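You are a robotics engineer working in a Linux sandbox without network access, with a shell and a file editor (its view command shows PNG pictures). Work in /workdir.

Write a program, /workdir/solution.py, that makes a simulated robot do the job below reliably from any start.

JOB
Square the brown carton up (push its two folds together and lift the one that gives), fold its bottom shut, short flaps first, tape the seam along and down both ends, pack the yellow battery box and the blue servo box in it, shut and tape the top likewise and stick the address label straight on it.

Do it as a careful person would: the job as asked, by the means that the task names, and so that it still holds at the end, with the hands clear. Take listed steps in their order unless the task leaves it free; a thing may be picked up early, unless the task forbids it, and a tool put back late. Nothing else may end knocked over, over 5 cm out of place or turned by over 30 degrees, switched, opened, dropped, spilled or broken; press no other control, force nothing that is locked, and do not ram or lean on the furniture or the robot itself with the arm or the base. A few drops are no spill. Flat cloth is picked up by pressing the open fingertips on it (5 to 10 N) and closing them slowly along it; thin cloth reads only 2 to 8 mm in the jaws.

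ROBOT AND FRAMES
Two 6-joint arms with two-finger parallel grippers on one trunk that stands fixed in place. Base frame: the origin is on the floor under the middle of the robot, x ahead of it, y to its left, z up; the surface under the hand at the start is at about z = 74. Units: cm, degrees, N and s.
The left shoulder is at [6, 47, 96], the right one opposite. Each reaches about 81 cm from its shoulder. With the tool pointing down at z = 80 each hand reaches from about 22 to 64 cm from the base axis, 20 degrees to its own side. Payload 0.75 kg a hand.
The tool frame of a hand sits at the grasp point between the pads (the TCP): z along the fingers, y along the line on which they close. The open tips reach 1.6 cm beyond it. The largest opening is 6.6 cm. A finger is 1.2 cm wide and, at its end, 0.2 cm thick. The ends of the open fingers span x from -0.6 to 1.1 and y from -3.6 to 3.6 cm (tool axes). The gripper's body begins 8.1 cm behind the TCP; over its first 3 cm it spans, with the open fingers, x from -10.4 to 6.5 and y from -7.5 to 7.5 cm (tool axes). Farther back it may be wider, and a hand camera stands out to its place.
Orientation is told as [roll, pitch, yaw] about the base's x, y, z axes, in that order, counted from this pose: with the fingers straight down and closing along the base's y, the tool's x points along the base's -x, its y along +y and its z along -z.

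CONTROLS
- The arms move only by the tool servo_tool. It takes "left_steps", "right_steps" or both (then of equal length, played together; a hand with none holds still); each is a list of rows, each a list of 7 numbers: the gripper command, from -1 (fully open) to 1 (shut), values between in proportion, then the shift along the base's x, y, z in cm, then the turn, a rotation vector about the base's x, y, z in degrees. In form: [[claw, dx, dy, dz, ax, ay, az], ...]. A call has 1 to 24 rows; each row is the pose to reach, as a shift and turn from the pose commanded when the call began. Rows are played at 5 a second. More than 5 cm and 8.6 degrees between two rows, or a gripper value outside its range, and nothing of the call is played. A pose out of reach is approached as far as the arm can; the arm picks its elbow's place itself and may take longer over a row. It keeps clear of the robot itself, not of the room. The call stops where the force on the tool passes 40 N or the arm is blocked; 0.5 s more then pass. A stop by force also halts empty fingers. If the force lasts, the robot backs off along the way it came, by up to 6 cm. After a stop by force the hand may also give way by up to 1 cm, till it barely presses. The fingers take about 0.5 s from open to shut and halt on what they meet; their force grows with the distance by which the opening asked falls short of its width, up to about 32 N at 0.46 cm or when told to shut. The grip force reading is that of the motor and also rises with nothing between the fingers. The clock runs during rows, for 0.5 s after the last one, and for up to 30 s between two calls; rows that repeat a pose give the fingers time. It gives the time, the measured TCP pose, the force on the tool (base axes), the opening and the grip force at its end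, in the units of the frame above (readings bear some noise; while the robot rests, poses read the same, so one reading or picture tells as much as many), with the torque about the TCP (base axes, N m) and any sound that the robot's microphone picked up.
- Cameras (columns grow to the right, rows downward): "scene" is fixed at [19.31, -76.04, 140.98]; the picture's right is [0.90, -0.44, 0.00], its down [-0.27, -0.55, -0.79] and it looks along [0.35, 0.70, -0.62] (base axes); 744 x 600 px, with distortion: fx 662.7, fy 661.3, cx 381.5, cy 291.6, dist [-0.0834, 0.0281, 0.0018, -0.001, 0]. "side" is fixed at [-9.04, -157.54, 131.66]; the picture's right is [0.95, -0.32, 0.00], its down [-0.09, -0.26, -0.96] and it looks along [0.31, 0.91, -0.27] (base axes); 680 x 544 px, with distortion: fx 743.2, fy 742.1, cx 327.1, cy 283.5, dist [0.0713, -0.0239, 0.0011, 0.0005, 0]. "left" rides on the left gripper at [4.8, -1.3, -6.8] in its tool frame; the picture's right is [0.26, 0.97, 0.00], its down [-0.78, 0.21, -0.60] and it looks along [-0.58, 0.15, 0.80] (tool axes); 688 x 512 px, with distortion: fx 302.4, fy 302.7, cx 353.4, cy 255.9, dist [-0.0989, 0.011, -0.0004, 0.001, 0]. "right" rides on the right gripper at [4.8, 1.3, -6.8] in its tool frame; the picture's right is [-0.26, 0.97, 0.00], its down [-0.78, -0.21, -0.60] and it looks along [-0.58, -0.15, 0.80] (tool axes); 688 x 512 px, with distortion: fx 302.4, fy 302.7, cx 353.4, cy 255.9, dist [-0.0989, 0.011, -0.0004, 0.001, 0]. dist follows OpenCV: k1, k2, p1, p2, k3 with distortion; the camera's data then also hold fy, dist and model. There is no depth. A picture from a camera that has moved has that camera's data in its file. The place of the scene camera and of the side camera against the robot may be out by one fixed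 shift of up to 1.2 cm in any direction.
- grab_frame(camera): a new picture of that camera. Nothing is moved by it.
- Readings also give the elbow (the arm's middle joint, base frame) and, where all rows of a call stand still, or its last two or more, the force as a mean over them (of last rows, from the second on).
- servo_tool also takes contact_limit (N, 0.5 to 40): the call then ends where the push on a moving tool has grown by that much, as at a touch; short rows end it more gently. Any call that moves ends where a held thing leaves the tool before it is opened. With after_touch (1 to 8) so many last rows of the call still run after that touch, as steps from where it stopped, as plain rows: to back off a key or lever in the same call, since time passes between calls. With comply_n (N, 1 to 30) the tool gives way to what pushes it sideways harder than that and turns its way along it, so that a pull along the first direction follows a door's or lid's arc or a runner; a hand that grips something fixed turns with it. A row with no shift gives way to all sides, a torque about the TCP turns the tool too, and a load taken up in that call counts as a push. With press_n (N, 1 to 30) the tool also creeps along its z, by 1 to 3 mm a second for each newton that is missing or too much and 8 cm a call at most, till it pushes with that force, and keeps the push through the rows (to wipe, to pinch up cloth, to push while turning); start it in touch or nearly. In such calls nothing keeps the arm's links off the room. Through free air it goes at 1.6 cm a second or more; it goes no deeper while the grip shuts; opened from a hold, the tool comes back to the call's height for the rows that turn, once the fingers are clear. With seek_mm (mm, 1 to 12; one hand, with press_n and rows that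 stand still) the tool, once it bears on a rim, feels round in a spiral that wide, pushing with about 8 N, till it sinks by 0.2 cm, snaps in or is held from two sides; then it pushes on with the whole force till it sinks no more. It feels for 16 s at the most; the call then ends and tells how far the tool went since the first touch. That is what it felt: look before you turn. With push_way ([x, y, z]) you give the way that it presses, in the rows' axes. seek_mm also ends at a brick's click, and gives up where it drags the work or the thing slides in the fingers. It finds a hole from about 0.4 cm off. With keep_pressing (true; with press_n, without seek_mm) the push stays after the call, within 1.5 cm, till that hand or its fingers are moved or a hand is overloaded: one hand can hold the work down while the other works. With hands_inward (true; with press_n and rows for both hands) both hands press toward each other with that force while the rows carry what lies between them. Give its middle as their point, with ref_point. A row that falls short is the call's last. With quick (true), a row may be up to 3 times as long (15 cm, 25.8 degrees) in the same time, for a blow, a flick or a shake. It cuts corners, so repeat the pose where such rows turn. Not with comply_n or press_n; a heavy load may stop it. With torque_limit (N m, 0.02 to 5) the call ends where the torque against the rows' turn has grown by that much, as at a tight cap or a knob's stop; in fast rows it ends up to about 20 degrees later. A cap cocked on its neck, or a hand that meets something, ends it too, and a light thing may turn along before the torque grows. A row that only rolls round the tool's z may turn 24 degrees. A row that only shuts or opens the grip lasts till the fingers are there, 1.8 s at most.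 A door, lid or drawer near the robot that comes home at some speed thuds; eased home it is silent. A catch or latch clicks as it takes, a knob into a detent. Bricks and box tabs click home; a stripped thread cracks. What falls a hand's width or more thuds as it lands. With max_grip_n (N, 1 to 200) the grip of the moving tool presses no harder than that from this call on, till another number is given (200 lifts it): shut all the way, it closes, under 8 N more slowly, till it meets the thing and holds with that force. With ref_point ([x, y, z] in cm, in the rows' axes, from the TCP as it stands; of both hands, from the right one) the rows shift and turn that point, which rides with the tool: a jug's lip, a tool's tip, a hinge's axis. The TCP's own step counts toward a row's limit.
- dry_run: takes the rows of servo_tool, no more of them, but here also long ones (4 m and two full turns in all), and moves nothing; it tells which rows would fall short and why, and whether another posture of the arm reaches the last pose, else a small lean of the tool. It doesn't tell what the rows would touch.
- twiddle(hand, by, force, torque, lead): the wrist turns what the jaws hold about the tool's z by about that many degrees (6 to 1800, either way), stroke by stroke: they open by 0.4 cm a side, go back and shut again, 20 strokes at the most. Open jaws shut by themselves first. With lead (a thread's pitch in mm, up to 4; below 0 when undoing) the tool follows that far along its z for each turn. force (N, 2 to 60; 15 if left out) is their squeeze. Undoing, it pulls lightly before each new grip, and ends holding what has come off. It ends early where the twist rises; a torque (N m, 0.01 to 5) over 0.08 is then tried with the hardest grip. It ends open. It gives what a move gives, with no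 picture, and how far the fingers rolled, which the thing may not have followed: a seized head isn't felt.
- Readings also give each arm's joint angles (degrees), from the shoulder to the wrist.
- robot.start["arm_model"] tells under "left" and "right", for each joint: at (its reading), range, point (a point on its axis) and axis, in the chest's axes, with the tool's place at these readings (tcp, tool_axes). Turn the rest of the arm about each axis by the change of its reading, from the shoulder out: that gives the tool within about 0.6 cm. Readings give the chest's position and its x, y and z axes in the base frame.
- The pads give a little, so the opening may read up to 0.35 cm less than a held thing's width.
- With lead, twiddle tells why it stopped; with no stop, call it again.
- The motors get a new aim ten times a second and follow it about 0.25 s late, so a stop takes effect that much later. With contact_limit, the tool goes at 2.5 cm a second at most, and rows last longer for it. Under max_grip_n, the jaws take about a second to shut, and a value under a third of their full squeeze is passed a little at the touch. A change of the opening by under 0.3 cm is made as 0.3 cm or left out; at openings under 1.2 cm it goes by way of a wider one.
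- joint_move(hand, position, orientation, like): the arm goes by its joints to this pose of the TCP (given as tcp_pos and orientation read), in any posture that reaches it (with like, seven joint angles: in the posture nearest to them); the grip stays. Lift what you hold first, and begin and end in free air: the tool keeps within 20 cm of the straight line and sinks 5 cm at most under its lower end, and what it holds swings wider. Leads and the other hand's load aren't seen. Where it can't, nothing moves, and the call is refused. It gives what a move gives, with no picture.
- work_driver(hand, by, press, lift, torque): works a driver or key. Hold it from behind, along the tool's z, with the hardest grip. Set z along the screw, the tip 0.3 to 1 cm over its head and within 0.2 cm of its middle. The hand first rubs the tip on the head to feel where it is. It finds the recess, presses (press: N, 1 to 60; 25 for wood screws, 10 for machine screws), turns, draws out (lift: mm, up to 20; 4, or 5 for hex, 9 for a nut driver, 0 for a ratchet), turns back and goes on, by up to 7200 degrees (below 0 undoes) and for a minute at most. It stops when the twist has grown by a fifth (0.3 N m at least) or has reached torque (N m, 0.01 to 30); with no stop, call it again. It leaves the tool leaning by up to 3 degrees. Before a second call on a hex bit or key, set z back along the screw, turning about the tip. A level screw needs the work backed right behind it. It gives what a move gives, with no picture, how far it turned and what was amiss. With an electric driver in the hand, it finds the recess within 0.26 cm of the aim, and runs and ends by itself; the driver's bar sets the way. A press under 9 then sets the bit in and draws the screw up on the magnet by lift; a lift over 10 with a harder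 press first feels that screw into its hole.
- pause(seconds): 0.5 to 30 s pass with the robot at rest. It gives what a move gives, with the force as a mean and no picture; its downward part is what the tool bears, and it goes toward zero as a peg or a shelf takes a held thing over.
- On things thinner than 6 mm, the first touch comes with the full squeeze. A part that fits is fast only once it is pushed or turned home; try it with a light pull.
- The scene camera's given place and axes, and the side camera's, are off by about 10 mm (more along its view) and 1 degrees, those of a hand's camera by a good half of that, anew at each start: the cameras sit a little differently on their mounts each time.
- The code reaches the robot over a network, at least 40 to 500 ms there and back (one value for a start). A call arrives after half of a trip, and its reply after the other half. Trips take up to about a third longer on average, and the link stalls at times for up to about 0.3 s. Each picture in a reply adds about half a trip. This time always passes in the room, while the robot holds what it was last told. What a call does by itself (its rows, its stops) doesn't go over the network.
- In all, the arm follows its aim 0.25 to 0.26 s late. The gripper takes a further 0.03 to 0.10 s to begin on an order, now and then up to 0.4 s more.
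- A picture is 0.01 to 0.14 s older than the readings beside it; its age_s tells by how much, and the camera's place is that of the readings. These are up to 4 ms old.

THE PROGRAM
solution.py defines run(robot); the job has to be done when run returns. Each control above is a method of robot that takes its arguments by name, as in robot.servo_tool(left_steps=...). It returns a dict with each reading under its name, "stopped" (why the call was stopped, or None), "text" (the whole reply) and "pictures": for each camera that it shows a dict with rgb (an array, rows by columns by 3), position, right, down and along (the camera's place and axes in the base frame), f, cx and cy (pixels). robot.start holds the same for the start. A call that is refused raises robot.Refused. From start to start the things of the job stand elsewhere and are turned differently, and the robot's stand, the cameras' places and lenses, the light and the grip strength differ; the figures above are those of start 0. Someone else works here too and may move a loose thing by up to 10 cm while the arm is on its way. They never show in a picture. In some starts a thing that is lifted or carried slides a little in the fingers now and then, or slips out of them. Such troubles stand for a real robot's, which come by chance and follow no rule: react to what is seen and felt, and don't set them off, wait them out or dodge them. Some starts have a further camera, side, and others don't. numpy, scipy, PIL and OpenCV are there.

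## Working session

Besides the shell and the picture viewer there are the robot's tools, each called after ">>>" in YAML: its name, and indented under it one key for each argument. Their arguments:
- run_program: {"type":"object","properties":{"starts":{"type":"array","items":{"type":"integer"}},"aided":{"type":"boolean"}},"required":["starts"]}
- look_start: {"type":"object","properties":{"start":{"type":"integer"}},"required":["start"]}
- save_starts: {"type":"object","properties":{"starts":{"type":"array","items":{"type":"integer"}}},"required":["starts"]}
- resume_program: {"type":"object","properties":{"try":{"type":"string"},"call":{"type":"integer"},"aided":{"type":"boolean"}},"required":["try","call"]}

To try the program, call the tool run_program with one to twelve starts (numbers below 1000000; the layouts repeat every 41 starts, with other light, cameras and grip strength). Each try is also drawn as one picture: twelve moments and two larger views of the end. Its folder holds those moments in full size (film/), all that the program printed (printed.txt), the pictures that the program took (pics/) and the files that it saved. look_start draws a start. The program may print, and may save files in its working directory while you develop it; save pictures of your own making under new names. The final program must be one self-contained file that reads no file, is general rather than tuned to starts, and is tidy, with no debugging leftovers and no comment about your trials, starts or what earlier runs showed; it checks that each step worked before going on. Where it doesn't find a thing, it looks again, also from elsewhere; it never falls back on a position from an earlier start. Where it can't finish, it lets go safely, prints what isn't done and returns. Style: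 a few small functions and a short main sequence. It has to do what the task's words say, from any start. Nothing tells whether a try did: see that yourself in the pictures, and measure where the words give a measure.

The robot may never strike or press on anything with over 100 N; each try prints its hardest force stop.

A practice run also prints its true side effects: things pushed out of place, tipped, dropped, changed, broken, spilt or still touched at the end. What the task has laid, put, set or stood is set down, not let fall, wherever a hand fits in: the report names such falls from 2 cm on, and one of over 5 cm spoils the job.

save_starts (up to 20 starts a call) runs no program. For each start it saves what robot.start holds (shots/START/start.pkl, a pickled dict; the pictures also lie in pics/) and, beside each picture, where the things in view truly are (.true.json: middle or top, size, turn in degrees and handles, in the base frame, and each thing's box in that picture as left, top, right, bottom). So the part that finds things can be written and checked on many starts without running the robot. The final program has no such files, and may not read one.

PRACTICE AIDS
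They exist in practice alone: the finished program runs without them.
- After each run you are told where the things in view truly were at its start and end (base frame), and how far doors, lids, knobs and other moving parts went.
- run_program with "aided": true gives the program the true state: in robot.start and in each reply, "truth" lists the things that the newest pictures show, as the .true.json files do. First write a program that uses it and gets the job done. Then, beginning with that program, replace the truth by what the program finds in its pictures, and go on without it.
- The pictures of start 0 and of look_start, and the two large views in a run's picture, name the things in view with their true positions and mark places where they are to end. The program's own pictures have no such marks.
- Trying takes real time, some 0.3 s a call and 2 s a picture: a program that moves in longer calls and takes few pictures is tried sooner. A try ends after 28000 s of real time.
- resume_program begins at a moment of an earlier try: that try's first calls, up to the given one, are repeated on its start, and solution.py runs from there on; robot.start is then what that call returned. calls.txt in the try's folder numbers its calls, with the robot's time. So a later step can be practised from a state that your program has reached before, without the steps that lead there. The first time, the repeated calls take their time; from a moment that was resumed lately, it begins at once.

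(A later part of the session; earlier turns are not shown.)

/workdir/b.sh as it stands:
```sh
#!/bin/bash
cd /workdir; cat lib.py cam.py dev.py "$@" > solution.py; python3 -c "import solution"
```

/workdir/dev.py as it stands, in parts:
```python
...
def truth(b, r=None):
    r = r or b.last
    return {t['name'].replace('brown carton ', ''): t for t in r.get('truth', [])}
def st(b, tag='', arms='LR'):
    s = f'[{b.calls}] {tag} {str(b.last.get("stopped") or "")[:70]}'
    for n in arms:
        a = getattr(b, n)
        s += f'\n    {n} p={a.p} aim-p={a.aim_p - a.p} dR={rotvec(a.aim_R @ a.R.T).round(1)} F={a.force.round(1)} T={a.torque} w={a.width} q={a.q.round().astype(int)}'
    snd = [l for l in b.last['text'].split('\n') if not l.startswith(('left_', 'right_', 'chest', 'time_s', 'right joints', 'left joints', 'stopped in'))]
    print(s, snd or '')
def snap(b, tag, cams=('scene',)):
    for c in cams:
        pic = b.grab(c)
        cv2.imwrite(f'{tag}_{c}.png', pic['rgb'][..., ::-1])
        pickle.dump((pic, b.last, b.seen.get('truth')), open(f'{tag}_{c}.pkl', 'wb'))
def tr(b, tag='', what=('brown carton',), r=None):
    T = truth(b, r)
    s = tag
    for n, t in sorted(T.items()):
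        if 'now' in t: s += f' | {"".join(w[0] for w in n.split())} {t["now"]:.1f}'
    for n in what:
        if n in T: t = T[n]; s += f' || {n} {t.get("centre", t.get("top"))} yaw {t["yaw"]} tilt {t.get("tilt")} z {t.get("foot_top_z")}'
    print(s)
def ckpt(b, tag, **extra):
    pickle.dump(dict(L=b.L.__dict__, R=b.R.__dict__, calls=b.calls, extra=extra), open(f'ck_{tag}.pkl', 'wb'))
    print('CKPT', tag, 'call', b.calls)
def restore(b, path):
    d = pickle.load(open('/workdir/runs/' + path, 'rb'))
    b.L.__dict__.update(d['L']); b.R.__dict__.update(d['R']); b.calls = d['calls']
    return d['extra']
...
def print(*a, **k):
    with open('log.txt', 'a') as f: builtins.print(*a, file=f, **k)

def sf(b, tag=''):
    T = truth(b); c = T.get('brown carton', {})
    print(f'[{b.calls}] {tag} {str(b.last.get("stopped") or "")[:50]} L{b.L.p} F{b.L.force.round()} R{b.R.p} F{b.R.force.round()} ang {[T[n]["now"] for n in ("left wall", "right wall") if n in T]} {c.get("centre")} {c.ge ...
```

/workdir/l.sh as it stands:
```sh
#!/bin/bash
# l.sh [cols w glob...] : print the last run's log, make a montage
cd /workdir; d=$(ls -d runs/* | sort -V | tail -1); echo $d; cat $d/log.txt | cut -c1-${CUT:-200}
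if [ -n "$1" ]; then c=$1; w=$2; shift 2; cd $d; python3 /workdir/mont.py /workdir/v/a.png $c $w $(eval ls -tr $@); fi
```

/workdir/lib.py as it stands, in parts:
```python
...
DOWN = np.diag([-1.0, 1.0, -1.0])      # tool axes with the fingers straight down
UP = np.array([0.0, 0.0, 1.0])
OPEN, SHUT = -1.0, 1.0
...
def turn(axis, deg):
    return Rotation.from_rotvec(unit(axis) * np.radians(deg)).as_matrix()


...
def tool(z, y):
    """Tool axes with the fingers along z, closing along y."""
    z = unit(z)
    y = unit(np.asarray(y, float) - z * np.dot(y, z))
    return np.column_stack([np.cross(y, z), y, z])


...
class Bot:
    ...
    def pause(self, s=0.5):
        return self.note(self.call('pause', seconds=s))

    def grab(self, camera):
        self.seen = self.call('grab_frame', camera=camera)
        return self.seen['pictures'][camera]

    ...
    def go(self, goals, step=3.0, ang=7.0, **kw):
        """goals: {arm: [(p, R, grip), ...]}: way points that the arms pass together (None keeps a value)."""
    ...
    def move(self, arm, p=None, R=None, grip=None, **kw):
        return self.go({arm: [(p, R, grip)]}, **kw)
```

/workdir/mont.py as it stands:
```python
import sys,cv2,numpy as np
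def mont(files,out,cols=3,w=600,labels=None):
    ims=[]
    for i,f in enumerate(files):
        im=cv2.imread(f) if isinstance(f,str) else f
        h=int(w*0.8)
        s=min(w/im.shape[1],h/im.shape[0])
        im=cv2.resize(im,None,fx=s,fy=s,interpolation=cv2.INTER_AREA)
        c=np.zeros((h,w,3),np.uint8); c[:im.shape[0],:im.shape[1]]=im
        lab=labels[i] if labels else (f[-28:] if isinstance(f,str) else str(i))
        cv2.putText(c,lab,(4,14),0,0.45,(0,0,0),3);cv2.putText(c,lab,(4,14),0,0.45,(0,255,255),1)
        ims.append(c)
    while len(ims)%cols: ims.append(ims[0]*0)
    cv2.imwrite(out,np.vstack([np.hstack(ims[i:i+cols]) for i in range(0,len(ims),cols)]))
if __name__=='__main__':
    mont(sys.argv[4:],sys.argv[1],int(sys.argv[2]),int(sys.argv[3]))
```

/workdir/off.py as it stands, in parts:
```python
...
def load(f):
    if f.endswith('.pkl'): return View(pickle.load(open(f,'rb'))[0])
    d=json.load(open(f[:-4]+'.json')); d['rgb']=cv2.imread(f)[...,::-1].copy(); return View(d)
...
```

```bash
cd /workdir; cat > lay.py <<'E'
import json,numpy as np
def things(s):
    d={}
    for c in ('scene','side','left','right'):
        try:
            for t in json.load(open(f'/workdir/shots/{s}/pics/000_{c}.true.json'))['things']: d[t['name']]=t
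        except FileNotFoundError: pass
    return d
if __name__=='__main__':
  for s in range(41):
    d=things(s)
    if 'brown carton' not in d: print(s,'no carton'); continue
    c=np.array(d['brown carton']['centre'][:2]); a=np.radians(d['brown carton']['yaw']); u=np.array([np.cos(a),np.sin(a)]); h=np.array([-u[1],u[0]])
    f=lambda n:'%5.0f,%4.0f'%((np.array(d[n]['centre'][:2])-c)@u,(np.array(d[n]['centre'][:2])-c)@h) if n in d else '     -    '
    print('%2d c=%4.0f,%4.0f yaw %4.0f'%(s,*c,d['brown carton']['yaw']),'gun',f('red tape gun'),'yel',f('yellow battery box'),'blu',f('blue servo box'),'lab',f('address label'), 'gunxy',d.get('red tape gun',{}).get('centre',[0,0])[:2])
E
python3 lay.py
```

```text
 0 c=  38, -13 yaw  -77 gun      -     yel   -20,  10 blu   -18,  -4 lab   -16,  20 gunxy [0, 0]
 1 c=  44,   3 yaw  -99 gun    30,  12 yel   -18,  -2 blu   -22, -14 lab   -22,  11 gunxy [51.0, -29.2]
 2 c=  41,  -9 yaw  -98 gun      -     yel   -26,  -5 blu   -18, -15 lab   -25,  12 gunxy [0, 0]
 3 c=  43,  -8 yaw  -84 gun      -     yel   -25,  -1 blu   -25, -10 lab   -21,  16 gunxy [0, 0]
 4 c=  44,  -9 yaw -113 gun      -     yel   -19, -13 blu    -9, -20 lab   -24,   1 gunxy [0, 0]
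 5 c=  43, -22 yaw  -83 gun    30,   1 yel   -25,   5 blu   -17,  -7 lab   -20,  14 gunxy [48.1, -51.9]
 6 c=  46,  -5 yaw -105 gun    31,  10 yel   -20,  -8 blu   -19, -18 lab   -24,   1 gunxy [47.6, -37.6]
 7 c=  37, -10 yaw  -95 gun      -     yel   -22,   7 blu   -19,  -5 lab   -18,  19 gunxy [0, 0]
 8 c=  51,  -6 yaw  -93 gun      -     yel    -8, -19 blu   -21, -18 lab   -20,   4 gunxy [0, 0]
 9 c=  46, -13 yaw -117 gun    29,  14 yel   -16, -14 blu   -13, -21 lab   -24,  -1 gunxy [45.8, -45.6]
10 c=  43, -15 yaw -101 gun      -     yel   -22,  -8 blu   -14, -16 lab   -25,   5 gunxy [0, 0]
11 c=  37, -12 yaw  -93 gun      -     yel   -21,  10 blu   -17,  -2 lab   -22,  25 gunxy [0, 0]
12 c=  40, -10 yaw  -77 gun      -     yel   -17,   7 blu   -18,  -4 lab   -19,  20 gunxy [0, 0]
13 c=  37,   2 yaw  -90 gun      -     yel   -21,   2 blu   -20,  -7 lab   -17,  15 gunxy [0, 0]
14 c=  45,  -6 yaw -118 gun      -     yel   -22,  -8 blu    -8, -18 lab   -28,   3 gunxy [0, 0]
15 c=  44, -10 yaw  -68 gun      -     yel   -14,  14 blu   -25,   4 lab   -14,  27 gunxy [0, 0]
16 no carton
17 c=  40, -15 yaw  -91 gun    31,   5 yel   -25,   4 blu   -22,  -7 lab   -20,  17 gunxy [44.8, -46.2]
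18 c=  41,  -5 yaw  -74 gun      -     yel   -21,   2 blu   -27,   4 lab   -16,  20 gunxy [0, 0]
19 c=  46, -12 yaw -102 gun    31,   6 yel   -19,  -2 blu   -16, -12 lab   -25,  12 gunxy [45.2, -44.3]
20 c=  41, -11 yaw  -86 gun      -     yel   -20,   1 blu   -20,  -8 lab   -19,  14 gunxy [0, 0]
21 c=  41,  -6 yaw  -52 gun      -     yel   -16,  17 blu   -22,   6 lab   -10,  26 gunxy [0, 0]
22 c=  31, -10 yaw  -81 gun      -     yel   -20,  10 blu   -20,   2 lab   -18,  23 gunxy [0, 0]
23 c=  47, -21 yaw  -91 gun      -     yel   -18,  -2 blu   -17, -13 lab   -23,   7 gunxy [0, 0]
24 c=  49,  -4 yaw -136 gun      -     yel   -10, -21 blu    -3, -29 lab   -19,  -8 gunxy [0, 0]
25 c=  34, -13 yaw  -53 gun      -     yel   -11,  17 blu   -18,   7 lab    -6,  25 gunxy [0, 0]
26 c=  48,  -4 yaw  -90 gun      -     yel   -23,  -9 blu   -15,  -9 lab   -22,  15 gunxy [0, 0]
27 c=  43, -14 yaw  -90 gun      -     yel   -18,   1 blu   -18, -11 lab   -22,  15 gunxy [0, 0]
28 c=  41, -12 yaw  -74 gun      -     yel   -18,   7 blu   -20,  -4 lab   -14,  23 gunxy [0, 0]
29 c=  47, -12 yaw -117 gun    30,  15 yel   -15, -11 blu    -9, -20 lab   -25,   6 gunxy [47.0, -45.4]
30 c=  37,   3 yaw  -75 gun      -     yel   -18,  13 blu   -16,   5 lab   -11,  24 gunxy [0, 0]
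31 c=  50,  -3 yaw  -90 gun    35,  -2 yel   -12, -14 blu   -21, -14 lab   -19,   6 gunxy [47.7, -37.3]
32 c=  43, -14 yaw  -90 gun      -     yel   -18,   4 blu   -24,  -9 lab   -22,  15 gunxy [0, 0]
33 c=  43, -14 yaw  -86 gun      -     yel   -22,   6 blu   -15, -11 lab   -21,  22 gunxy [0, 0]
34 c=  28,  -4 yaw  -86 gun      -     yel   -18,  12 blu     2,  21 lab   -22,  25 gunxy [0, 0]
35 c=  47, -16 yaw  -87 gun      -     yel   -16,  -9 blu   -26, -12 lab   -22,   8 gunxy [0, 0]
36 c=  43, -14 yaw  -78 gun      -     yel   -21,  12 blu   -19,   2 lab   -18,  24 gunxy [0, 0]
37 c=  41, -15 yaw  -89 gun    30,   3 yel   -19,   3 blu   -16,  -9 lab   -23,  19 gunxy [44.9, -44.7]
38 c=  39,   1 yaw -100 gun      -     yel   -16,   8 blu    -1,  20 lab   -20,  16 gunxy [0, 0]
39 c=  41, -11 yaw  -80 gun      -     yel   -20,   7 blu   -22,  -6 lab   -14,  19 gunxy [0, 0]
40 c=  45,  -6 yaw  -70 gun      -     yel   -22,   4 blu   -24,  -4 lab   -18,  15 gunxy [0, 0]
```

```bash
cd /workdir
cat > e.py <<'E'
def run(robot):
    b = Bot(robot); L, R = b.L, b.R
    def frame():
        T = truth(b); c = np.array(T['brown carton']['centre']); c[2] = 74
        u = turn(UP, T['brown carton']['yaw'])[:, 0]; h = np.cross(UP, u)
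        return c, u, h
    c, u, h = frame()
    def P(a, d, z): return c + a * u + d * h + z * UP
    def pose(tip, Rm): return tip - 1.6 * Rm[:, 2], Rm
    # move the gun away
    g = np.array([37.0, -33.1, 77.0])
    b.go({R: [(g + 12 * UP, DOWN, OPEN), (g, None)]}); b.move(R, grip=SHUT); st(b, 'gun', 'R')
    b.pause(1); st(b, 'gun', 'R')
    b.move(R, g + 6 * UP); b.pause(1); st(b, 'lifted', 'R'); snap(b, 'g', ['side', 'right']); tr(b, '', ['red tape gun'], b.seen)
    b.go({R: [(g + [0, -16, 6], None), (g + [0, -16, 0.3], None)]}); b.move(R, grip=OPEN); b.move(R, R.aim_p + 12 * UP)
    b.grab('scene'); b.pause(0.5)
    lam = np.tan(np.radians(38))
    RL = tool(-UP + lam * u, -u); RR = tool(-UP - 0.1 * u, h)
    def lpose(tip): return tip - 1.6 * RL[:, 2] - 3.4 * RL[:, 1], RL
    b.go({L: [(*lpose(P(1, -8, 10)), OPEN), lpose(P(1, -8, 3))], R: [(*pose(P(25.8, -2, 10), RR), OPEN), pose(P(25.8, -2, 2), RR)]})
    for a in (L, R):
        b.move(a, a.aim_p - 4.5 * UP, step=0.4, contact_limit=5); st(b, 'touch', 'L' if a is L else 'R')
    ckpt(b, 'a', c=c, u=u)
    b.go({L: [(L.p - 0.8 * UP, None)], R: [(R.p - 1.0 * u, None)]}); sf(b); tr(b)
    snap(b, 'a', ['left'])
    for k in range(9):
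        b.move(L, L.aim_p + 0.6 * u); sf(b)
    tr(b)
    snap(b, 'b', ['left', 'scene'])
    ckpt(b, 'b', c=c, u=u)
    b.move(L, L.aim_p - 0.7 * UP); sf(b)
    for k in range(7):
        b.move(R, R.aim_p + 0.7 * UP - 0.25 * u); sf(b)
    tr(b)
    snap(b, 'c', ['left', 'scene'])
E
./b.sh e.py
```

```text
(no output)
```

>>> run_program:
  starts: [13]
  aided: true

```text
start 13: the program ran to its end; ended at 53 s after 38 calls; force stops 1, the hardest at 41 N; side effects: parcel back bottom is still touched; parcel left bottom is still touched; picture: runs/016_start13/film.png
truly, at the start (base frame, cm): brown carton middle [37.1, 2.3, 74.2], turned -90.0 degrees; yellow battery box middle [39.3, 23.6, 75.7], turned -106.0 degrees; brown carton inside top [33.2, 2.3, 81.3], turned -90.0 degrees; blue servo box middle [30.3, 22.1, 75.4], turned 24.0 degrees; address label middle [51.9, 19.0, 81.5], turned -102.0 degrees; brown carton back bottom flap middle [29.0, -11.7, 75.1], turned to 0.0 degrees (shut 90.0, open 0.0); brown carton back wall middle [37.1, -11.7, 75.1], turned to 178.0 degrees (shut 90.0, open 0.0); brown carton right bottom flap middle [29.4, -14.7, 74.4], turned to -0.0 degrees (shut 90.0, open 0.0); brown carton front bottom flap middle [29.0, 2.3, 74.2], turned to 0.0 degrees (shut 90.0, open 0.0); brown carton left bottom flap middle [29.4, 5.3, 74.8], turned to 0.0 degrees (shut 90.0, open 0.0); brown carton right wall middle [37.2, -14.8, 74.4], turned to 2.0 degrees (shut 90.0, open 0.0); brown carton left wall middle [37.1, 5.3, 74.8], turned to 2.0 degrees (shut 90.0, open 0.0); brown carton back top flap middle [45.3, -11.7, 75.1], turned to 0.0 degrees (shut 90.0, open 0.0); brown carton right top flap middle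 [44.9, -14.7, 74.4], turned to -0.0 degrees (shut 90.0, open 0.0); brown carton front top flap middle [45.3, 2.3, 74.2], turned to 0.0 degrees (shut 90.0, open 0.0); brown carton left top flap middle [44.9, 5.3, 74.8], turned to 0.0 degrees (shut 90.0, open 0.0)
truly, at the end (base frame, cm): brown carton middle [37.6, 1.0, 74.2], turned -89.0 degrees; yellow battery box middle [39.3, 23.6, 75.7], turned -106.0 degrees; brown carton inside top [33.6, 0.9, 81.3], turned -89.0 degrees; blue servo box middle [30.3, 22.1, 75.4], turned 24.0 degrees; address label middle [51.9, 19.0, 81.5], turned -102.0 degrees; brown carton front bottom flap middle [29.4, 0.8, 74.2], turned to 0.0 degrees (shut 90.0, open 0.0); brown carton back bottom flap middle [29.7, -13.2, 75.0], turned to 0.3 degrees (shut 90.0, open 0.0); brown carton left bottom flap middle [29.8, 3.8, 74.8], turned to 0.4 degrees (shut 90.0, open 0.0); brown carton right bottom flap middle [30.2, -16.2, 74.4], turned to 0.0 degrees (shut 90.0, open 0.0); brown carton back wall middle [37.9, -13.0, 75.1], turned to 178.0 degrees (shut 90.0, open 0.0); brown carton left wall middle [37.5, 4.0, 74.8], turned to 2.0 degrees (shut 90.0, open 0.0); brown carton back top flap middle [46.0, -12.8, 75.1], turned to 0.0 degrees (shut 90.0, open 0.0); brown carton front top flap middle [45.7, 1.2, 74.2], turned to 0.0 degrees (shut 90.0, open 0.0); brown carton left top flap middle [45.3, 4.2, 74.8], turned to 0.0 degrees (shut 90.0, open 0.0); red tape gun middle [43.0, -47.7, 76.9], turned -1.0 degrees; label feeder middle [54.4, 18.5, 77.7], turned -102.0 degrees
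truly, parts that move: brown carton back bottom flap turns from 90 (shut) to 0 (open) degrees: 0 at the start, 0 to 0.6 on the way, 0.3 at the end; brown carton back wall turns from 90 (shut) to 0 (open) degrees: 178 at the start, 178 to 178 on the way, 178 at the end; brown carton right bottom flap turns from 90 (shut) to 0 (open) degrees: -0 at the start, -0.1 to -0 on the way, 0 at the end; brown carton front bottom flap turns from 90 (shut) to 0 (open) degrees: 0 at the start, 0 to 0.1 on the way, 0 at the end; brown carton left bottom flap turns from 90 (shut) to 0 (open) degrees: 0 at the start, 0 to 0.5 on the way, 0.4 at the end; brown carton right wall turns from 90 (shut) to 0 (open) degrees: 2 at the start, 2 to 2 on the way, 2 at the end; brown carton left wall turns from 90 (shut) to 0 (open) degrees: 2 at the start, 2 to 2 on the way, 2 at the end; brown carton back top flap turns from 90 (shut) to 0 (open) degrees: 0 at the start, 0 to 0 on the way, 0 at the end
```

```bash
cd /workdir; ./l.sh 3 560 '[gabc]_*.png'
```

```text
runs/016_start13
[2] gun 
    R p=[ 37.06 -33.06  77.96] aim-p=[-0.06 -0.04 -0.96] dR=[-1.   0.6 -0. ] F=[ 1.3 -0.   4.2] T=[ 0.22 -0.22  0.  ] w=2.16 q=[ 24  20 124   1  35  23] 
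[3] gun 
    R p=[ 37.06 -33.06  77.96] aim-p=[-0.06 -0.04 -0.96] dR=[-1.   0.6 -0. ] F=[-0.1 -0.1  4.7] T=[ 0.21 -0.17  0.02] w=2.16 q=[ 24  20 124   1  35  23] 
[5] lifted 
    R p=[ 36.01 -33.51  82.22] aim-p=[0.99 0.41 0.78] dR=[ 0.2 -2.3  0.1] F=[-0.4 -0.3 -9.6] T=[ 0.    0.1  -0.03] w=2.16 q=[ 24  14 122   1  46  23] 
 | bbf 0.0 | btf 0.0 | bw 178.0 | fbf 0.0 | ftf 0.0 | lw 2.0 | rbf -0.0 | rtf -0.0 | rw 2.0 || red tape gun [41.8, -32.1, 79.8] yaw -2.0 tilt 13 z [73.5, 86.1]
[14] touch stopped in row 7 (left hand): the force on the tool changed by as much
    L p=[28.93 -0.52 79.22] aim-p=[0. 0. 0.] dR=[0. 0. 0.] F=[0.1 0.8 3.2] T=[ 0.16 -0.14  0.07] w=6.58 q=[ 57  34 104  70  20  -5] 
[15] touch stopped in row 11 (right hand): the force on the tool changed by as mu
    R p=[ 35.31 -23.64  75.81] aim-p=[0. 0. 0.] dR=[0. 0. 0.] F=[-0.4 -0.4  5.9] T=[0.05 0.22 0.05] w=6.6 q=[ 37  26 119   6  30 122] 
CKPT a call 15
[16]   L[29.   -0.75 79.31] F[-0.  1.  4.] R[ 35.32 -22.77  76.08] F[-5. -4.  2.] ang [2.0, 2.0] [37.2, 2.1, 74.2] -90.0 tilt 0
 | bbf 0.0 | btf 0.0 | bw 178.0 | fbf -0.0 | ftf 0.0 | lbf 0.4 | ltf 0.0 | lw 2.0 | rbf -0.0 | rtf -0.0 | rw 2.0 || brown carton [37.2, 2.1, 74.2] yaw -90.0 tilt 0 z [74.0, 74.4]
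[18]   L[29.06 -0.99 79.25] F[-5. 10.  8.] R[ 35.35 -22.74  76.08] F[-4. -5.  3.] ang [2.0, 2.0] [37.2, 2.0, 74.2] -89.0 tilt 0
[19]   L[29.19 -1.54 79.28] F[-4. 10.  9.] R[ 35.38 -22.75  76.09] F[-4. -6.  2.] ang [2.0, 2.0] [37.2, 2.0, 74.2] -89.0 tilt 0
[20]   L[29.27 -2.2  79.37] F[-3. 12.  9.] R[ 35.41 -22.78  76.08] F[-3. -5.  3.] ang [2.0, 2.0] [37.2, 2.0, 74.2] -89.0 tilt 0
[21]   L[29.32 -2.69 79.36] F[-4. 12. 10.] R[ 35.42 -22.78  76.08] F[-4. -5.  2.] ang [2.0, 2.0] [37.2, 2.0, 74.2] -89.0 tilt 0
[22]   L[29.41 -3.31 79.39] F[-5. 12. 10.] R[ 35.45 -22.79  76.08] F[-3. -4.  2.] ang [2.0, 2.0] [37.2, 2.0, 74.2] -89.0 tilt 0
[23]   L[29.31 -3.95 79.14] F[-5.  9.  7.] R[ 35.43 -22.76  76.08] F[-3. -4.  2.] ang [2.0, 2.0] [37.2, 2.0, 74.2] -89.0 tilt 0
[24]   L[29.36 -4.31 79.09] F[-7. 19. 12.] R[ 35.6  -22.96  76.07] F[-1. -8.  3.] ang [2.0, 2.0] [37.3, 1.8, 74.2] -89.0 tilt 0
[25]   L[29.52 -4.67 79.09] F[-9. 25. 15.] R[ 35.71 -23.26  76.06] F[  0. -11.   5.] ang [2.0, 2.0] [37.4, 1.5, 74.2] -89.0 tilt 0
[26]   L[29.64 -5.06 79.11] F[-10.  32.  20.] R[ 35.93 -23.58  76.04] F[  2. -15.   7.] ang [2.0, 2.0] [37.5, 1.2, 74.2] -89.0 tilt 0
 | bbf 0.6 | btf 0.0 | bw 178.0 | fbf 0.0 | ftf 0.0 | lbf 0.4 | ltf 0.0 | lw 2.0 | rbf -0.1 | rtf -0.0 | rw 2.0 || brown carton [37.5, 1.2, 74.2] yaw -89.0 tilt 0 z [74.0, 74.4]
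CKPT b call 28
[29]  stopped in row 1 (left hand): the force on the too L[29.7  -5.19 79.1 ] F[0. 0. 2.] R[ 36.01 -23.78  76.01] F[-2. -2.  1.] ang [2.0, 2.0] [37.5, 1.0, 74.2] -89.0 tilt 0
[30]   L[29.71 -5.17 79.11] F[0. 2. 2.] R[ 35.69 -23.83  76.02] F[-0. -2. -4.] ang [2.0, 2.0] [37.6, 1.0, 74.2] -89.0 tilt 0
[31]   L[29.7  -5.18 79.11] F[-0.  1.  2.] R[ 35.44 -23.82  76.24] F[-2. -2. -6.] ang [2.0, 2.0] [37.6, 0.9, 74.2] -89.0 tilt 0
[32]   L[29.71 -5.18 79.12] F[-1.  2.  4.] R[ 35.39 -23.76  76.79] F[-1. -4. -7.] ang [2.0, 2.0] [37.6, 0.9, 74.2] -89.0 tilt 0
[33]   L[29.72 -5.17 79.12] F[0. 2. 1.] R[ 35.51 -23.24  77.74] F[-1. -2. -4.] ang [2.0, 2.0] [37.6, 1.0, 74.2] -89.0 tilt 0
[34]   L[29.72 -5.16 79.12] F[ 0. -0. -0.] R[ 35.49 -22.92  78.38] F[-2. -0. -4.] ang [2.0, 2.0] [37.6, 1.0, 74.2] -89.0 tilt 0
[35]   L[29.72 -5.16 79.12] F[0. 1. 0.] R[ 35.56 -22.56  79.03] F[-1. -2. -6.] ang [2.0, 2.0] [37.6, 1.0, 74.2] -89.0 tilt 0
[36]   L[29.71 -5.16 79.12] F[ 0. -0.  0.] R[ 35.61 -22.34  79.77] F[-2. -2. -6.] ang [2.0, 2.0] [37.6, 1.0, 74.2] -89.0 tilt 0
 | bbf 0.3 | btf 0.0 | bw 178.0 | fbf 0.0 | ftf 0.0 | lbf 0.4 | ltf 0.0 | lw 2.0 | rbf 0.0 | rtf -0.0 | rw 2.0 || brown carton [37.6, 1.0, 74.2] yaw -89.0 tilt 0 z [74.0, 74.4]
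```

View /workdir/v/a.png

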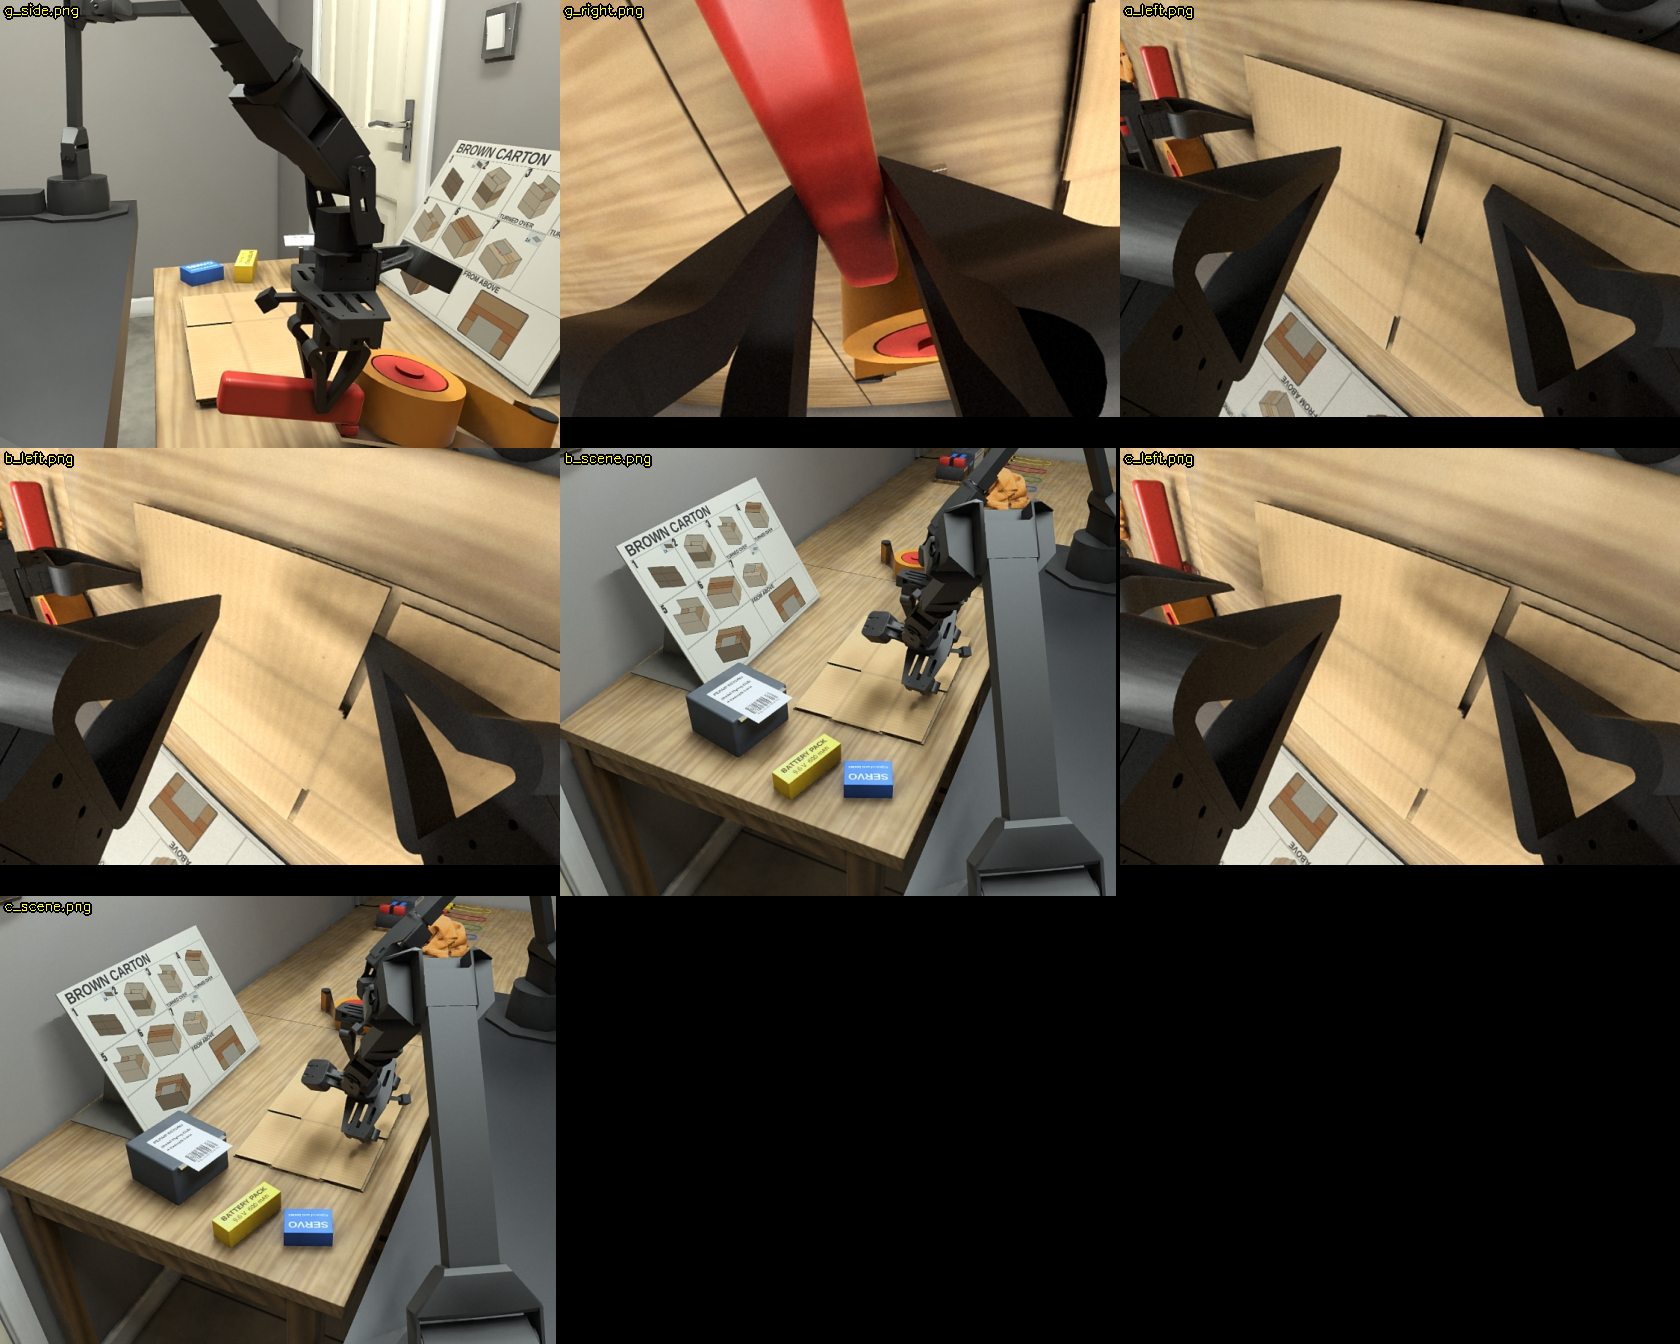

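```bash
cd /workdir
cat > e.py <<'E'
def run(robot):
    b = Bot(robot); L, R = b.L, b.R
    x = restore(b, '016_start13/ck_a.pkl'); c, u = x['c'], x['u']; h = np.cross(UP, u)
    b.go({L: [(L.p - 0.8 * UP, None)], R: [(R.p - 1.0 * u, None)]})
    b.move(L, L.aim_p + 4.2 * u, step=0.6); sf(b)
    b.grab('left')
    for k in range(8):
        b.move(L, L.aim_p + 0.6 * UP + (0.04 * k) * h); sf(b); tr(b, what=())
    snap(b, 'a', ['left'])
    b.move(L, L.aim_p - 2 * u); sf(b, 'release'); tr(b, what=())
    b.pause(3); tr(b, what=())
    snap(b, 'b', ['left'])
    ckpt(b, 'b', c=c, u=u)
E
./b.sh e.py
```

```text
(no output)
```

>>> resume_program:
  try: "016_start13"
  call: 15
  aided: true

```text
start 13: the program ran to its end; ended at 49 s after 15 calls; force stops 0; side effects: parcel back is still touched; parcel back bottom is still touched; picture: runs/017_start13/film.png
truly, at the start (base frame, cm): brown carton middle [37.1, 2.3, 74.2], turned -90.0 degrees; yellow battery box middle [39.3, 23.6, 75.7], turned -106.0 degrees; brown carton inside top [33.2, 2.3, 81.3], turned -90.0 degrees; blue servo box middle [30.3, 22.1, 75.4], turned 24.0 degrees; address label middle [51.9, 19.0, 81.5], turned -102.0 degrees; brown carton back bottom flap middle [29.0, -11.7, 75.1], turned to 0.0 degrees (shut 90.0, open 0.0); brown carton back wall middle [37.1, -11.7, 75.1], turned to 178.0 degrees (shut 90.0, open 0.0); brown carton right bottom flap middle [29.4, -14.7, 74.4], turned to -0.0 degrees (shut 90.0, open 0.0); brown carton front bottom flap middle [29.0, 2.3, 74.2], turned to 0.0 degrees (shut 90.0, open 0.0); brown carton left bottom flap middle [29.4, 5.3, 74.8], turned to 0.0 degrees (shut 90.0, open 0.0); brown carton right wall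 middle [37.2, -14.8, 74.4], turned to 2.0 degrees (shut 90.0, open 0.0); brown carton left wall middle [37.1, 5.3, 74.8], turned to 2.0 degrees (shut 90.0, open 0.0); brown carton back top flap middle [45.3, -11.7, 75.1], turned to 0.0 degrees (shut 90.0, open 0.0); brown carton right top flap middle [44.9, -14.7, 74.4], turned to -0.0 degrees (shut 90.0, open 0.0); brown carton front top flap middle [45.3, 2.3, 74.2], turned to 0.0 degrees (shut 90.0, open 0.0); brown carton left top flap middle [44.9, 5.3, 74.8], turned to 0.0 degrees (shut 90.0, open 0.0)
truly, at the end (base frame, cm): brown carton middle [37.0, 2.1, 74.2], turned -89.0 degrees; yellow battery box middle [39.3, 23.6, 75.7], turned -106.0 degrees; brown carton inside top [33.1, 2.0, 81.4], turned -89.0 degrees; blue servo box middle [30.3, 22.1, 75.4], turned 24.0 degrees; address label middle [51.9, 19.0, 81.5], turned -102.0 degrees; brown carton right wall middle [37.3, -14.9, 74.4], turned to 2.0 degrees (shut 90.0, open 0.0); brown carton front bottom flap middle [28.9, 2.0, 74.2], turned to -0.0 degrees (shut 90.0, open 0.0); brown carton right bottom flap middle [29.6, -15.0, 74.4], turned to -0.1 degrees (shut 90.0, open 0.0); brown carton left bottom flap middle [29.3, 5.0, 74.8], turned to 0.4 degrees (shut 90.0, open 0.0); brown carton back bottom flap middle [29.1, -12.0, 75.0], turned to 0.5 degrees (shut 90.0, open 0.0); brown carton back wall middle [37.3, -11.9, 75.1], turned to 178.0 degrees (shut 90.0, open 0.0); brown carton right top flap middle [45.0, -14.8, 74.4], turned to -0.0 degrees (shut 90.0, open 0.0); brown carton left wall middle [37.0, 5.1, 74.8], turned to 2.0 degrees (shut 90.0, open 0.0); brown carton back top flap middle [45.4, -11.7, 75.1], turned to 0.0 degrees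 (shut 90.0, open 0.0); brown carton front top flap middle [45.2, 2.2, 74.2], turned to 0.0 degrees (shut 90.0, open 0.0); brown carton left top flap middle [44.7, 5.2, 74.8], turned to 0.0 degrees (shut 90.0, open 0.0)
truly, parts that move: brown carton back bottom flap turns from 90 (shut) to 0 (open) degrees: 0 at the start, 0 to 0.5 on the way, 0.5 at the end; brown carton back wall turns from 90 (shut) to 0 (open) degrees: 178 at the start, 178 to 178 on the way, 178 at the end; brown carton right bottom flap turns from 90 (shut) to 0 (open) degrees: -0 at the start, -0.1 to -0 on the way, -0.1 at the end; brown carton front bottom flap turns from 90 (shut) to 0 (open) degrees: 0 at the start, 0 to 0 on the way, -0 at the end; brown carton left bottom flap turns from 90 (shut) to 0 (open) degrees: 0 at the start, 0 to 0.5 on the way, 0.4 at the end; brown carton right wall turns from 90 (shut) to 0 (open) degrees: 2 at the start, 2 to 2 on the way, 2 at the end; brown carton left wall turns from 90 (shut) to 0 (open) degrees: 2 at the start, 2 to 2 on the way, 2 at the end; brown carton back top flap turns from 90 (shut) to 0 (open) degrees: 0 at the start, 0 to 0 on the way, 0 at the end
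```

```bash
cd /workdir; ./l.sh 2 560 '[gabc]_*.png'
```

```text
runs/017_start13
[17]   L[29.31 -4.36 79.1 ] F[-7. 19. 11.] R[ 35.48 -23.03  76.03] F[-3. -8.  4.] ang [2.0, 2.0] [37.3, 1.8, 74.2] -89.0 tilt 0
[19]   L[29.31 -4.4  79.09] F[-3.  8.  6.] R[ 35.51 -23.05  76.04] F[-3. -8.  4.] ang [2.0, 2.0] [37.3, 1.7, 74.2] -89.0 tilt 0
 | bbf 0.5 | btf 0.0 | bw 178.0 | fbf -0.0 | ftf 0.0 | lbf 0.4 | ltf 0.0 | lw 2.0 | rbf -0.1 | rtf -0.0 | rw 2.0
[20]   L[29.26 -4.36 79.08] F[-2.  5.  1.] R[ 35.48 -22.98  76.04] F[-2. -6.  4.] ang [2.0, 2.0] [37.2, 1.8, 74.2] -89.0 tilt 0
 | bbf 0.5 | btf 0.0 | bw 178.0 | fbf -0.0 | ftf 0.0 | lbf 0.4 | ltf 0.0 | lw 2.0 | rbf -0.1 | rtf -0.0 | rw 2.0
[21]   L[29.15 -4.26 79.06] F[-0.  0. -1.] R[ 35.41 -22.85  76.03] F[-3. -4.  3.] ang [2.0, 2.0] [37.2, 1.9, 74.2] -89.0 tilt 0
 | bbf 0.5 | btf 0.0 | bw 178.0 | fbf 0.0 | ftf 0.0 | lbf 0.4 | ltf 0.0 | lw 2.0 | rbf -0.1 | rtf -0.0 | rw 2.0
[22]   L[29.06 -4.11 79.05] F[-2.  2. -4.] R[ 35.36 -22.75  76.04] F[-3. -3.  2.] ang [2.0, 2.0] [37.1, 2.0, 74.2] -89.0 tilt 0
 | bbf 0.5 | btf 0.0 | bw 178.0 | fbf -0.0 | ftf 0.0 | lbf 0.4 | ltf 0.0 | lw 2.0 | rbf -0.1 | rtf -0.0 | rw 2.0
[23]   L[29.   -4.07 79.38] F[-2.  1. -5.] R[ 35.37 -22.73  76.04] F[-3. -2.  3.] ang [2.0, 2.0] [37.1, 2.0, 74.2] -89.0 tilt 0
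 | bbf 0.5 | btf 0.0 | bw 178.0 | fbf -0.0 | ftf 0.0 | lbf 0.4 | ltf 0.0 | lw 2.0 | rbf -0.1 | rtf -0.0 | rw 2.0
[24]   L[29.15 -4.16 79.99] F[-1.  1. -6.] R[ 35.38 -22.72  76.05] F[-2. -2.  2.] ang [2.0, 2.0] [37.1, 2.1, 74.2] -89.0 tilt 0
 | bbf 0.5 | btf 0.0 | bw 178.0 | fbf -0.0 | ftf 0.0 | lbf 0.4 | ltf 0.0 | lw 2.0 | rbf -0.1 | rtf -0.0 | rw 2.0
[25]   L[29.43 -4.24 80.63] F[-0.  0. -4.] R[ 35.39 -22.71  76.04] F[-2. -2.  2.] ang [2.0, 2.0] [37.1, 2.1, 74.2] -89.0 tilt 0
 | bbf 0.5 | btf 0.0 | bw 178.0 | fbf -0.0 | ftf 0.0 | lbf 0.4 | ltf 0.0 | lw 2.0 | rbf -0.1 | rtf -0.0 | rw 2.0
[26]   L[29.65 -4.22 81.15] F[-1.  1. -4.] R[ 35.39 -22.7   76.04] F[-2. -2.  3.] ang [2.0, 2.0] [37.1, 2.1, 74.2] -89.0 tilt 0
 | bbf 0.5 | btf 0.0 | bw 178.0 | fbf -0.0 | ftf 0.0 | lbf 0.4 | ltf 0.0 | lw 2.0 | rbf -0.1 | rtf -0.0 | rw 2.0
[28] release  L[29.86 -2.85 81.91] F[ 5. -9. -4.] R[ 35.38 -22.68  76.04] F[-2. -1.  1.] ang [2.0, 2.0] [37.0, 2.1, 74.2] -89.0 tilt 0
 | bbf 0.5 | btf 0.0 | bw 178.0 | fbf -0.0 | ftf 0.0 | lbf 0.4 | ltf 0.0 | lw 2.0 | rbf -0.1 | rtf -0.0 | rw 2.0
 | bbf 0.5 | btf 0.0 | bw 178.0 | fbf -0.0 | ftf 0.0 | lbf 0.4 | ltf 0.0 | lw 2.0 | rbf -0.1 | rtf -0.0 | rw 2.0
CKPT b call 30
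```

```bash
cd /workdir; cat > e.py <<'E'
def run(robot):
    b = Bot(robot); L, R = b.L, b.R
    x = restore(b, '016_start13/ck_a.pkl'); c, u = x['c'], x['u']; h = np.cross(UP, u)
    b.go({L: [(L.p - 0.8 * UP, None)], R: [(R.p - 1.0 * u, None)]})
    b.move(L, L.aim_p + 4.2 * u, step=0.6); sf(b)
    b.grab('left')
    for k in range(5):
        b.move(L, L.aim_p + 1.0 * UP + (0.08 * k) * h, step=0.1, press_n=7, push_way=list(u), keep_pressing=True); sf(b); tr(b, what=())
        if k == 0: print(b.last['text'])
    snap(b, 'a', ['left'])
    b.move(L, L.p - 2 * u); sf(b, 'release'); tr(b, what=())
    b.pause(3); tr(b, what=())
    snap(b, 'b', ['left'])
    ckpt(b, 'b', c=c, u=u)
E
./b.sh e.py
```

```text
(no output)
```

>>> resume_program:
  try: "016_start13"
  call: 15
  aided: true

```text
start 13: the program ran to its end; ended at 56 s after 12 calls; force stops 0; side effects: parcel back bottom is still touched; parcel back is still touched; picture: runs/018_start13/film.png
truly, at the start (base frame, cm): brown carton middle [37.1, 2.3, 74.2], turned -90.0 degrees; yellow battery box middle [39.3, 23.6, 75.7], turned -106.0 degrees; brown carton inside top [33.2, 2.3, 81.3], turned -90.0 degrees; blue servo box middle [30.3, 22.1, 75.4], turned 24.0 degrees; address label middle [51.9, 19.0, 81.5], turned -102.0 degrees; brown carton back bottom flap middle [29.0, -11.7, 75.1], turned to 0.0 degrees (shut 90.0, open 0.0); brown carton back wall middle [37.1, -11.7, 75.1], turned to 178.0 degrees (shut 90.0, open 0.0); brown carton right bottom flap middle [29.4, -14.7, 74.4], turned to -0.0 degrees (shut 90.0, open 0.0); brown carton front bottom flap middle [29.0, 2.3, 74.2], turned to 0.0 degrees (shut 90.0, open 0.0); brown carton left bottom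 flap middle [29.4, 5.3, 74.8], turned to 0.0 degrees (shut 90.0, open 0.0); brown carton right wall middle [37.2, -14.8, 74.4], turned to 2.0 degrees (shut 90.0, open 0.0); brown carton left wall middle [37.1, 5.3, 74.8], turned to 2.0 degrees (shut 90.0, open 0.0); brown carton back top flap middle [45.3, -11.7, 75.1], turned to 0.0 degrees (shut 90.0, open 0.0); brown carton right top flap middle [44.9, -14.7, 74.4], turned to -0.0 degrees (shut 90.0, open 0.0); brown carton front top flap middle [45.3, 2.3, 74.2], turned to 0.0 degrees (shut 90.0, open 0.0); brown carton left top flap middle [44.9, 5.3, 74.8], turned to 0.0 degrees (shut 90.0, open 0.0)
truly, at the end (base frame, cm): brown carton middle [37.4, 1.3, 74.7], turned -89.0 degrees; yellow battery box middle [39.3, 23.6, 75.7], turned -106.0 degrees; brown carton inside top [33.5, 0.8, 81.9], turned -89.0 degrees; blue servo box middle [30.3, 22.1, 75.4], turned 24.0 degrees; address label middle [51.9, 19.0, 81.5], turned -102.0 degrees; brown carton front bottom flap middle [29.3, 1.1, 74.7], turned to -0.0 degrees (shut 90.0, open 0.0); brown carton right wall middle [37.8, -15.8, 74.3], turned to 3.6 degrees (shut 90.0, open 0.0); brown carton back bottom flap middle [29.6, -12.9, 75.3], turned to 0.2 degrees (shut 90.0, open 0.0); brown carton right bottom flap middle [30.0, -15.9, 74.3], turned to -0.1 degrees (shut 90.0, open 0.0); brown carton left bottom flap middle [29.6, 4.1, 75.7], turned to 0.5 degrees (shut 90.0, open 0.0); brown carton back wall middle [37.7, -12.8, 75.3], turned to 176.4 degrees (shut 90.0, open 0.0); brown carton right top flap middle [45.5, -15.6, 74.3], turned to 0.2 degrees (shut 90.0, open 0.0); brown carton left wall middle [37.4, 4.2, 75.7], turned to 3.6 degrees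 (shut 90.0, open 0.0); brown carton back top flap middle [45.9, -12.6, 75.2], turned to 0.0 degrees (shut 90.0, open 0.0); brown carton front top flap middle [45.6, 1.4, 74.7], turned to 0.1 degrees (shut 90.0, open 0.0); brown carton left top flap middle [45.1, 4.4, 75.6], turned to 0.0 degrees (shut 90.0, open 0.0)
truly, parts that move: brown carton back bottom flap turns from 90 (shut) to 0 (open) degrees: 0 at the start, 0 to 0.5 on the way, 0.2 at the end; brown carton back wall turns from 90 (shut) to 0 (open) degrees: 178 at the start, 175.2 to 178 on the way, 176.4 at the end; brown carton right bottom flap turns from 90 (shut) to 0 (open) degrees: -0 at the start, -0.1 to -0 on the way, -0.1 at the end; brown carton front bottom flap turns from 90 (shut) to 0 (open) degrees: 0 at the start, 0 to 0 on the way, -0 at the end; brown carton left bottom flap turns from 90 (shut) to 0 (open) degrees: 0 at the start, 0 to 0.5 on the way, 0.5 at the end; brown carton right wall turns from 90 (shut) to 0 (open) degrees: 2 at the start, 2 to 4.8 on the way, 3.6 at the end; brown carton left wall turns from 90 (shut) to 0 (open) degrees: 2 at the start, 2 to 4.8 on the way, 3.6 at the end; brown carton back top flap turns from 90 (shut) to 0 (open) degrees: 0 at the start, 0 to 0 on the way, 0 at the end
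```

```bash
cd /workdir; CUT=600 ./l.sh 2 560 '[gabc]_*.png'
```

```text
runs/018_start13
[17]   L[29.34 -4.32 79.1 ] F[-7. 20. 12.] R[ 35.49 -23.    76.04] F[-2. -7.  4.] ang [2.0, 2.0] [37.3, 1.8, 74.2] -89.0 tilt 0
[19]   L[29.24 -4.45 79.07] F[-5. 14.  3.] R[ 35.52 -23.04  76.02] F[-1. -7.  2.] ang [2.0, 2.0] [37.2, 1.8, 74.2] -89.0 tilt 0
 | bbf 0.5 | btf 0.0 | bw 178.0 | fbf -0.0 | ftf 0.0 | lbf 0.4 | ltf 0.0 | lw 2.0 | rbf -0.1 | rtf -0.0 | rw 2.0
time_s: 36.5
left_tcp_pos: [29.24, -4.45, 79.07]
left_orientation: [-37.8, -0.4, 1.1]
left_force: [-5.3, 13.5, 2.9]
left_still pressing with: 7
left_ft_torque: [0.12, -0.05, 0.17]
left_width: 6.6
left_grasp_force: 0.2
left_joint angles: [59.7, 39.2, 0.0, 94.1, 54.9, 21.0, 12.9]
left_elbow: [17.89, 26.59, 115.5]
right_tcp_pos: [35.52, -23.04, 76.02]
right_orientation: [2.2, 5.1, -89.7]
right_force: [-0.9, -7.2, 2.3]
right_ft_torque: [0.05, -0.09, 0.15]
right_width: 6.58
right_grasp_force: 0.0
right_joint angles: [37.6, 26.5, 0.0, 117.6, 5.3, 31.1, 123.0]
right_elbow: [20.8, -35.59, 120.21]
left joints allow a turn about the tool's z of: [190.0, -160.0]
chest position: [0.0, -0.0, 96.0]
chest axes: [[1.0, 0.0, 0.0], [0.0, 1.0, 0.0], [0.0, 0.0, 1.0]]
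[20]   L[29.19 -4.73 79.41] F[-5. 15.  1.] R[ 35.62 -23.2   75.99] F[-0. -9.  1.] ang [2.8, 2.8] [37.1, 1.6, 74.4] -88.0 tilt 1
 | bbf 0.5 | btf 0.0 | bw 177.2 | fbf -0.0 | ftf 0.0 | lbf 0.4 | ltf 0.0 | lw 2.8 | rbf -0.1 | rtf -0.0 | rw 2.8
[21]   L[29.24 -4.93 79.81] F[-6. 17. -0.] R[ 35.67 -23.36  75.96] F[ -0. -10.   1.] ang [3.7, 3.7] [37.2, 1.5, 74.6] -88.0 tilt 2
 | bbf 0.5 | btf 0.0 | bw 176.3 | fbf -0.0 | ftf 0.0 | lbf 0.4 | ltf 0.0 | lw 3.7 | rbf -0.1 | rtf 0.0 | rw 3.7
[22]   L[29.35 -5.16 80.22] F[-5. 15. -1.] R[ 35.74 -23.51  75.89] F[  1. -12.   1.] ang [4.7, 4.7] [37.4, 1.3, 74.9] -89.0 tilt 4
 | bbf 0.5 | btf 0.0 | bw 175.3 | fbf -0.0 | ftf 0.0 | lbf 0.4 | ltf 0.0 | lw 4.7 | rbf -0.1 | rtf 0.0 | rw 4.7
[23]   L[29.42 -5.41 80.73] F[-6. 17. -2.] R[ 35.77 -23.64  75.83] F[  3. -13.   1.] ang [4.8, 4.8] [37.5, 1.1, 75.5] -89.0 tilt 5
 | bbf 0.5 | btf 0.0 | bw 175.2 | fbf -0.0 | ftf 0.0 | lbf 0.4 | ltf 0.0 | lw 4.8 | rbf -0.1 | rtf 0.0 | rw 4.8
[25] release  L[29.5  -5.14 80.04] F[2. 1. 1.] R[ 35.77 -23.67  75.82] F[  0. -11.   5.] ang [4.2, 4.2] [37.5, 1.1, 74.8] -89.0 tilt 3
 | bbf 0.2 | btf 0.0 | bw 175.8 | fbf -0.0 | ftf 0.1 | lbf 0.5 | ltf 0.0 | lw 4.2 | rbf -0.1 | rtf 0.2 | rw 4.2
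 | bbf 0.2 | btf 0.0 | bw 176.3 | fbf -0.0 | ftf 0.1 | lbf 0.5 | ltf 0.0 | lw 3.7 | rbf -0.1 | rtf 0.2 | rw 3.7
CKPT b call 27
```

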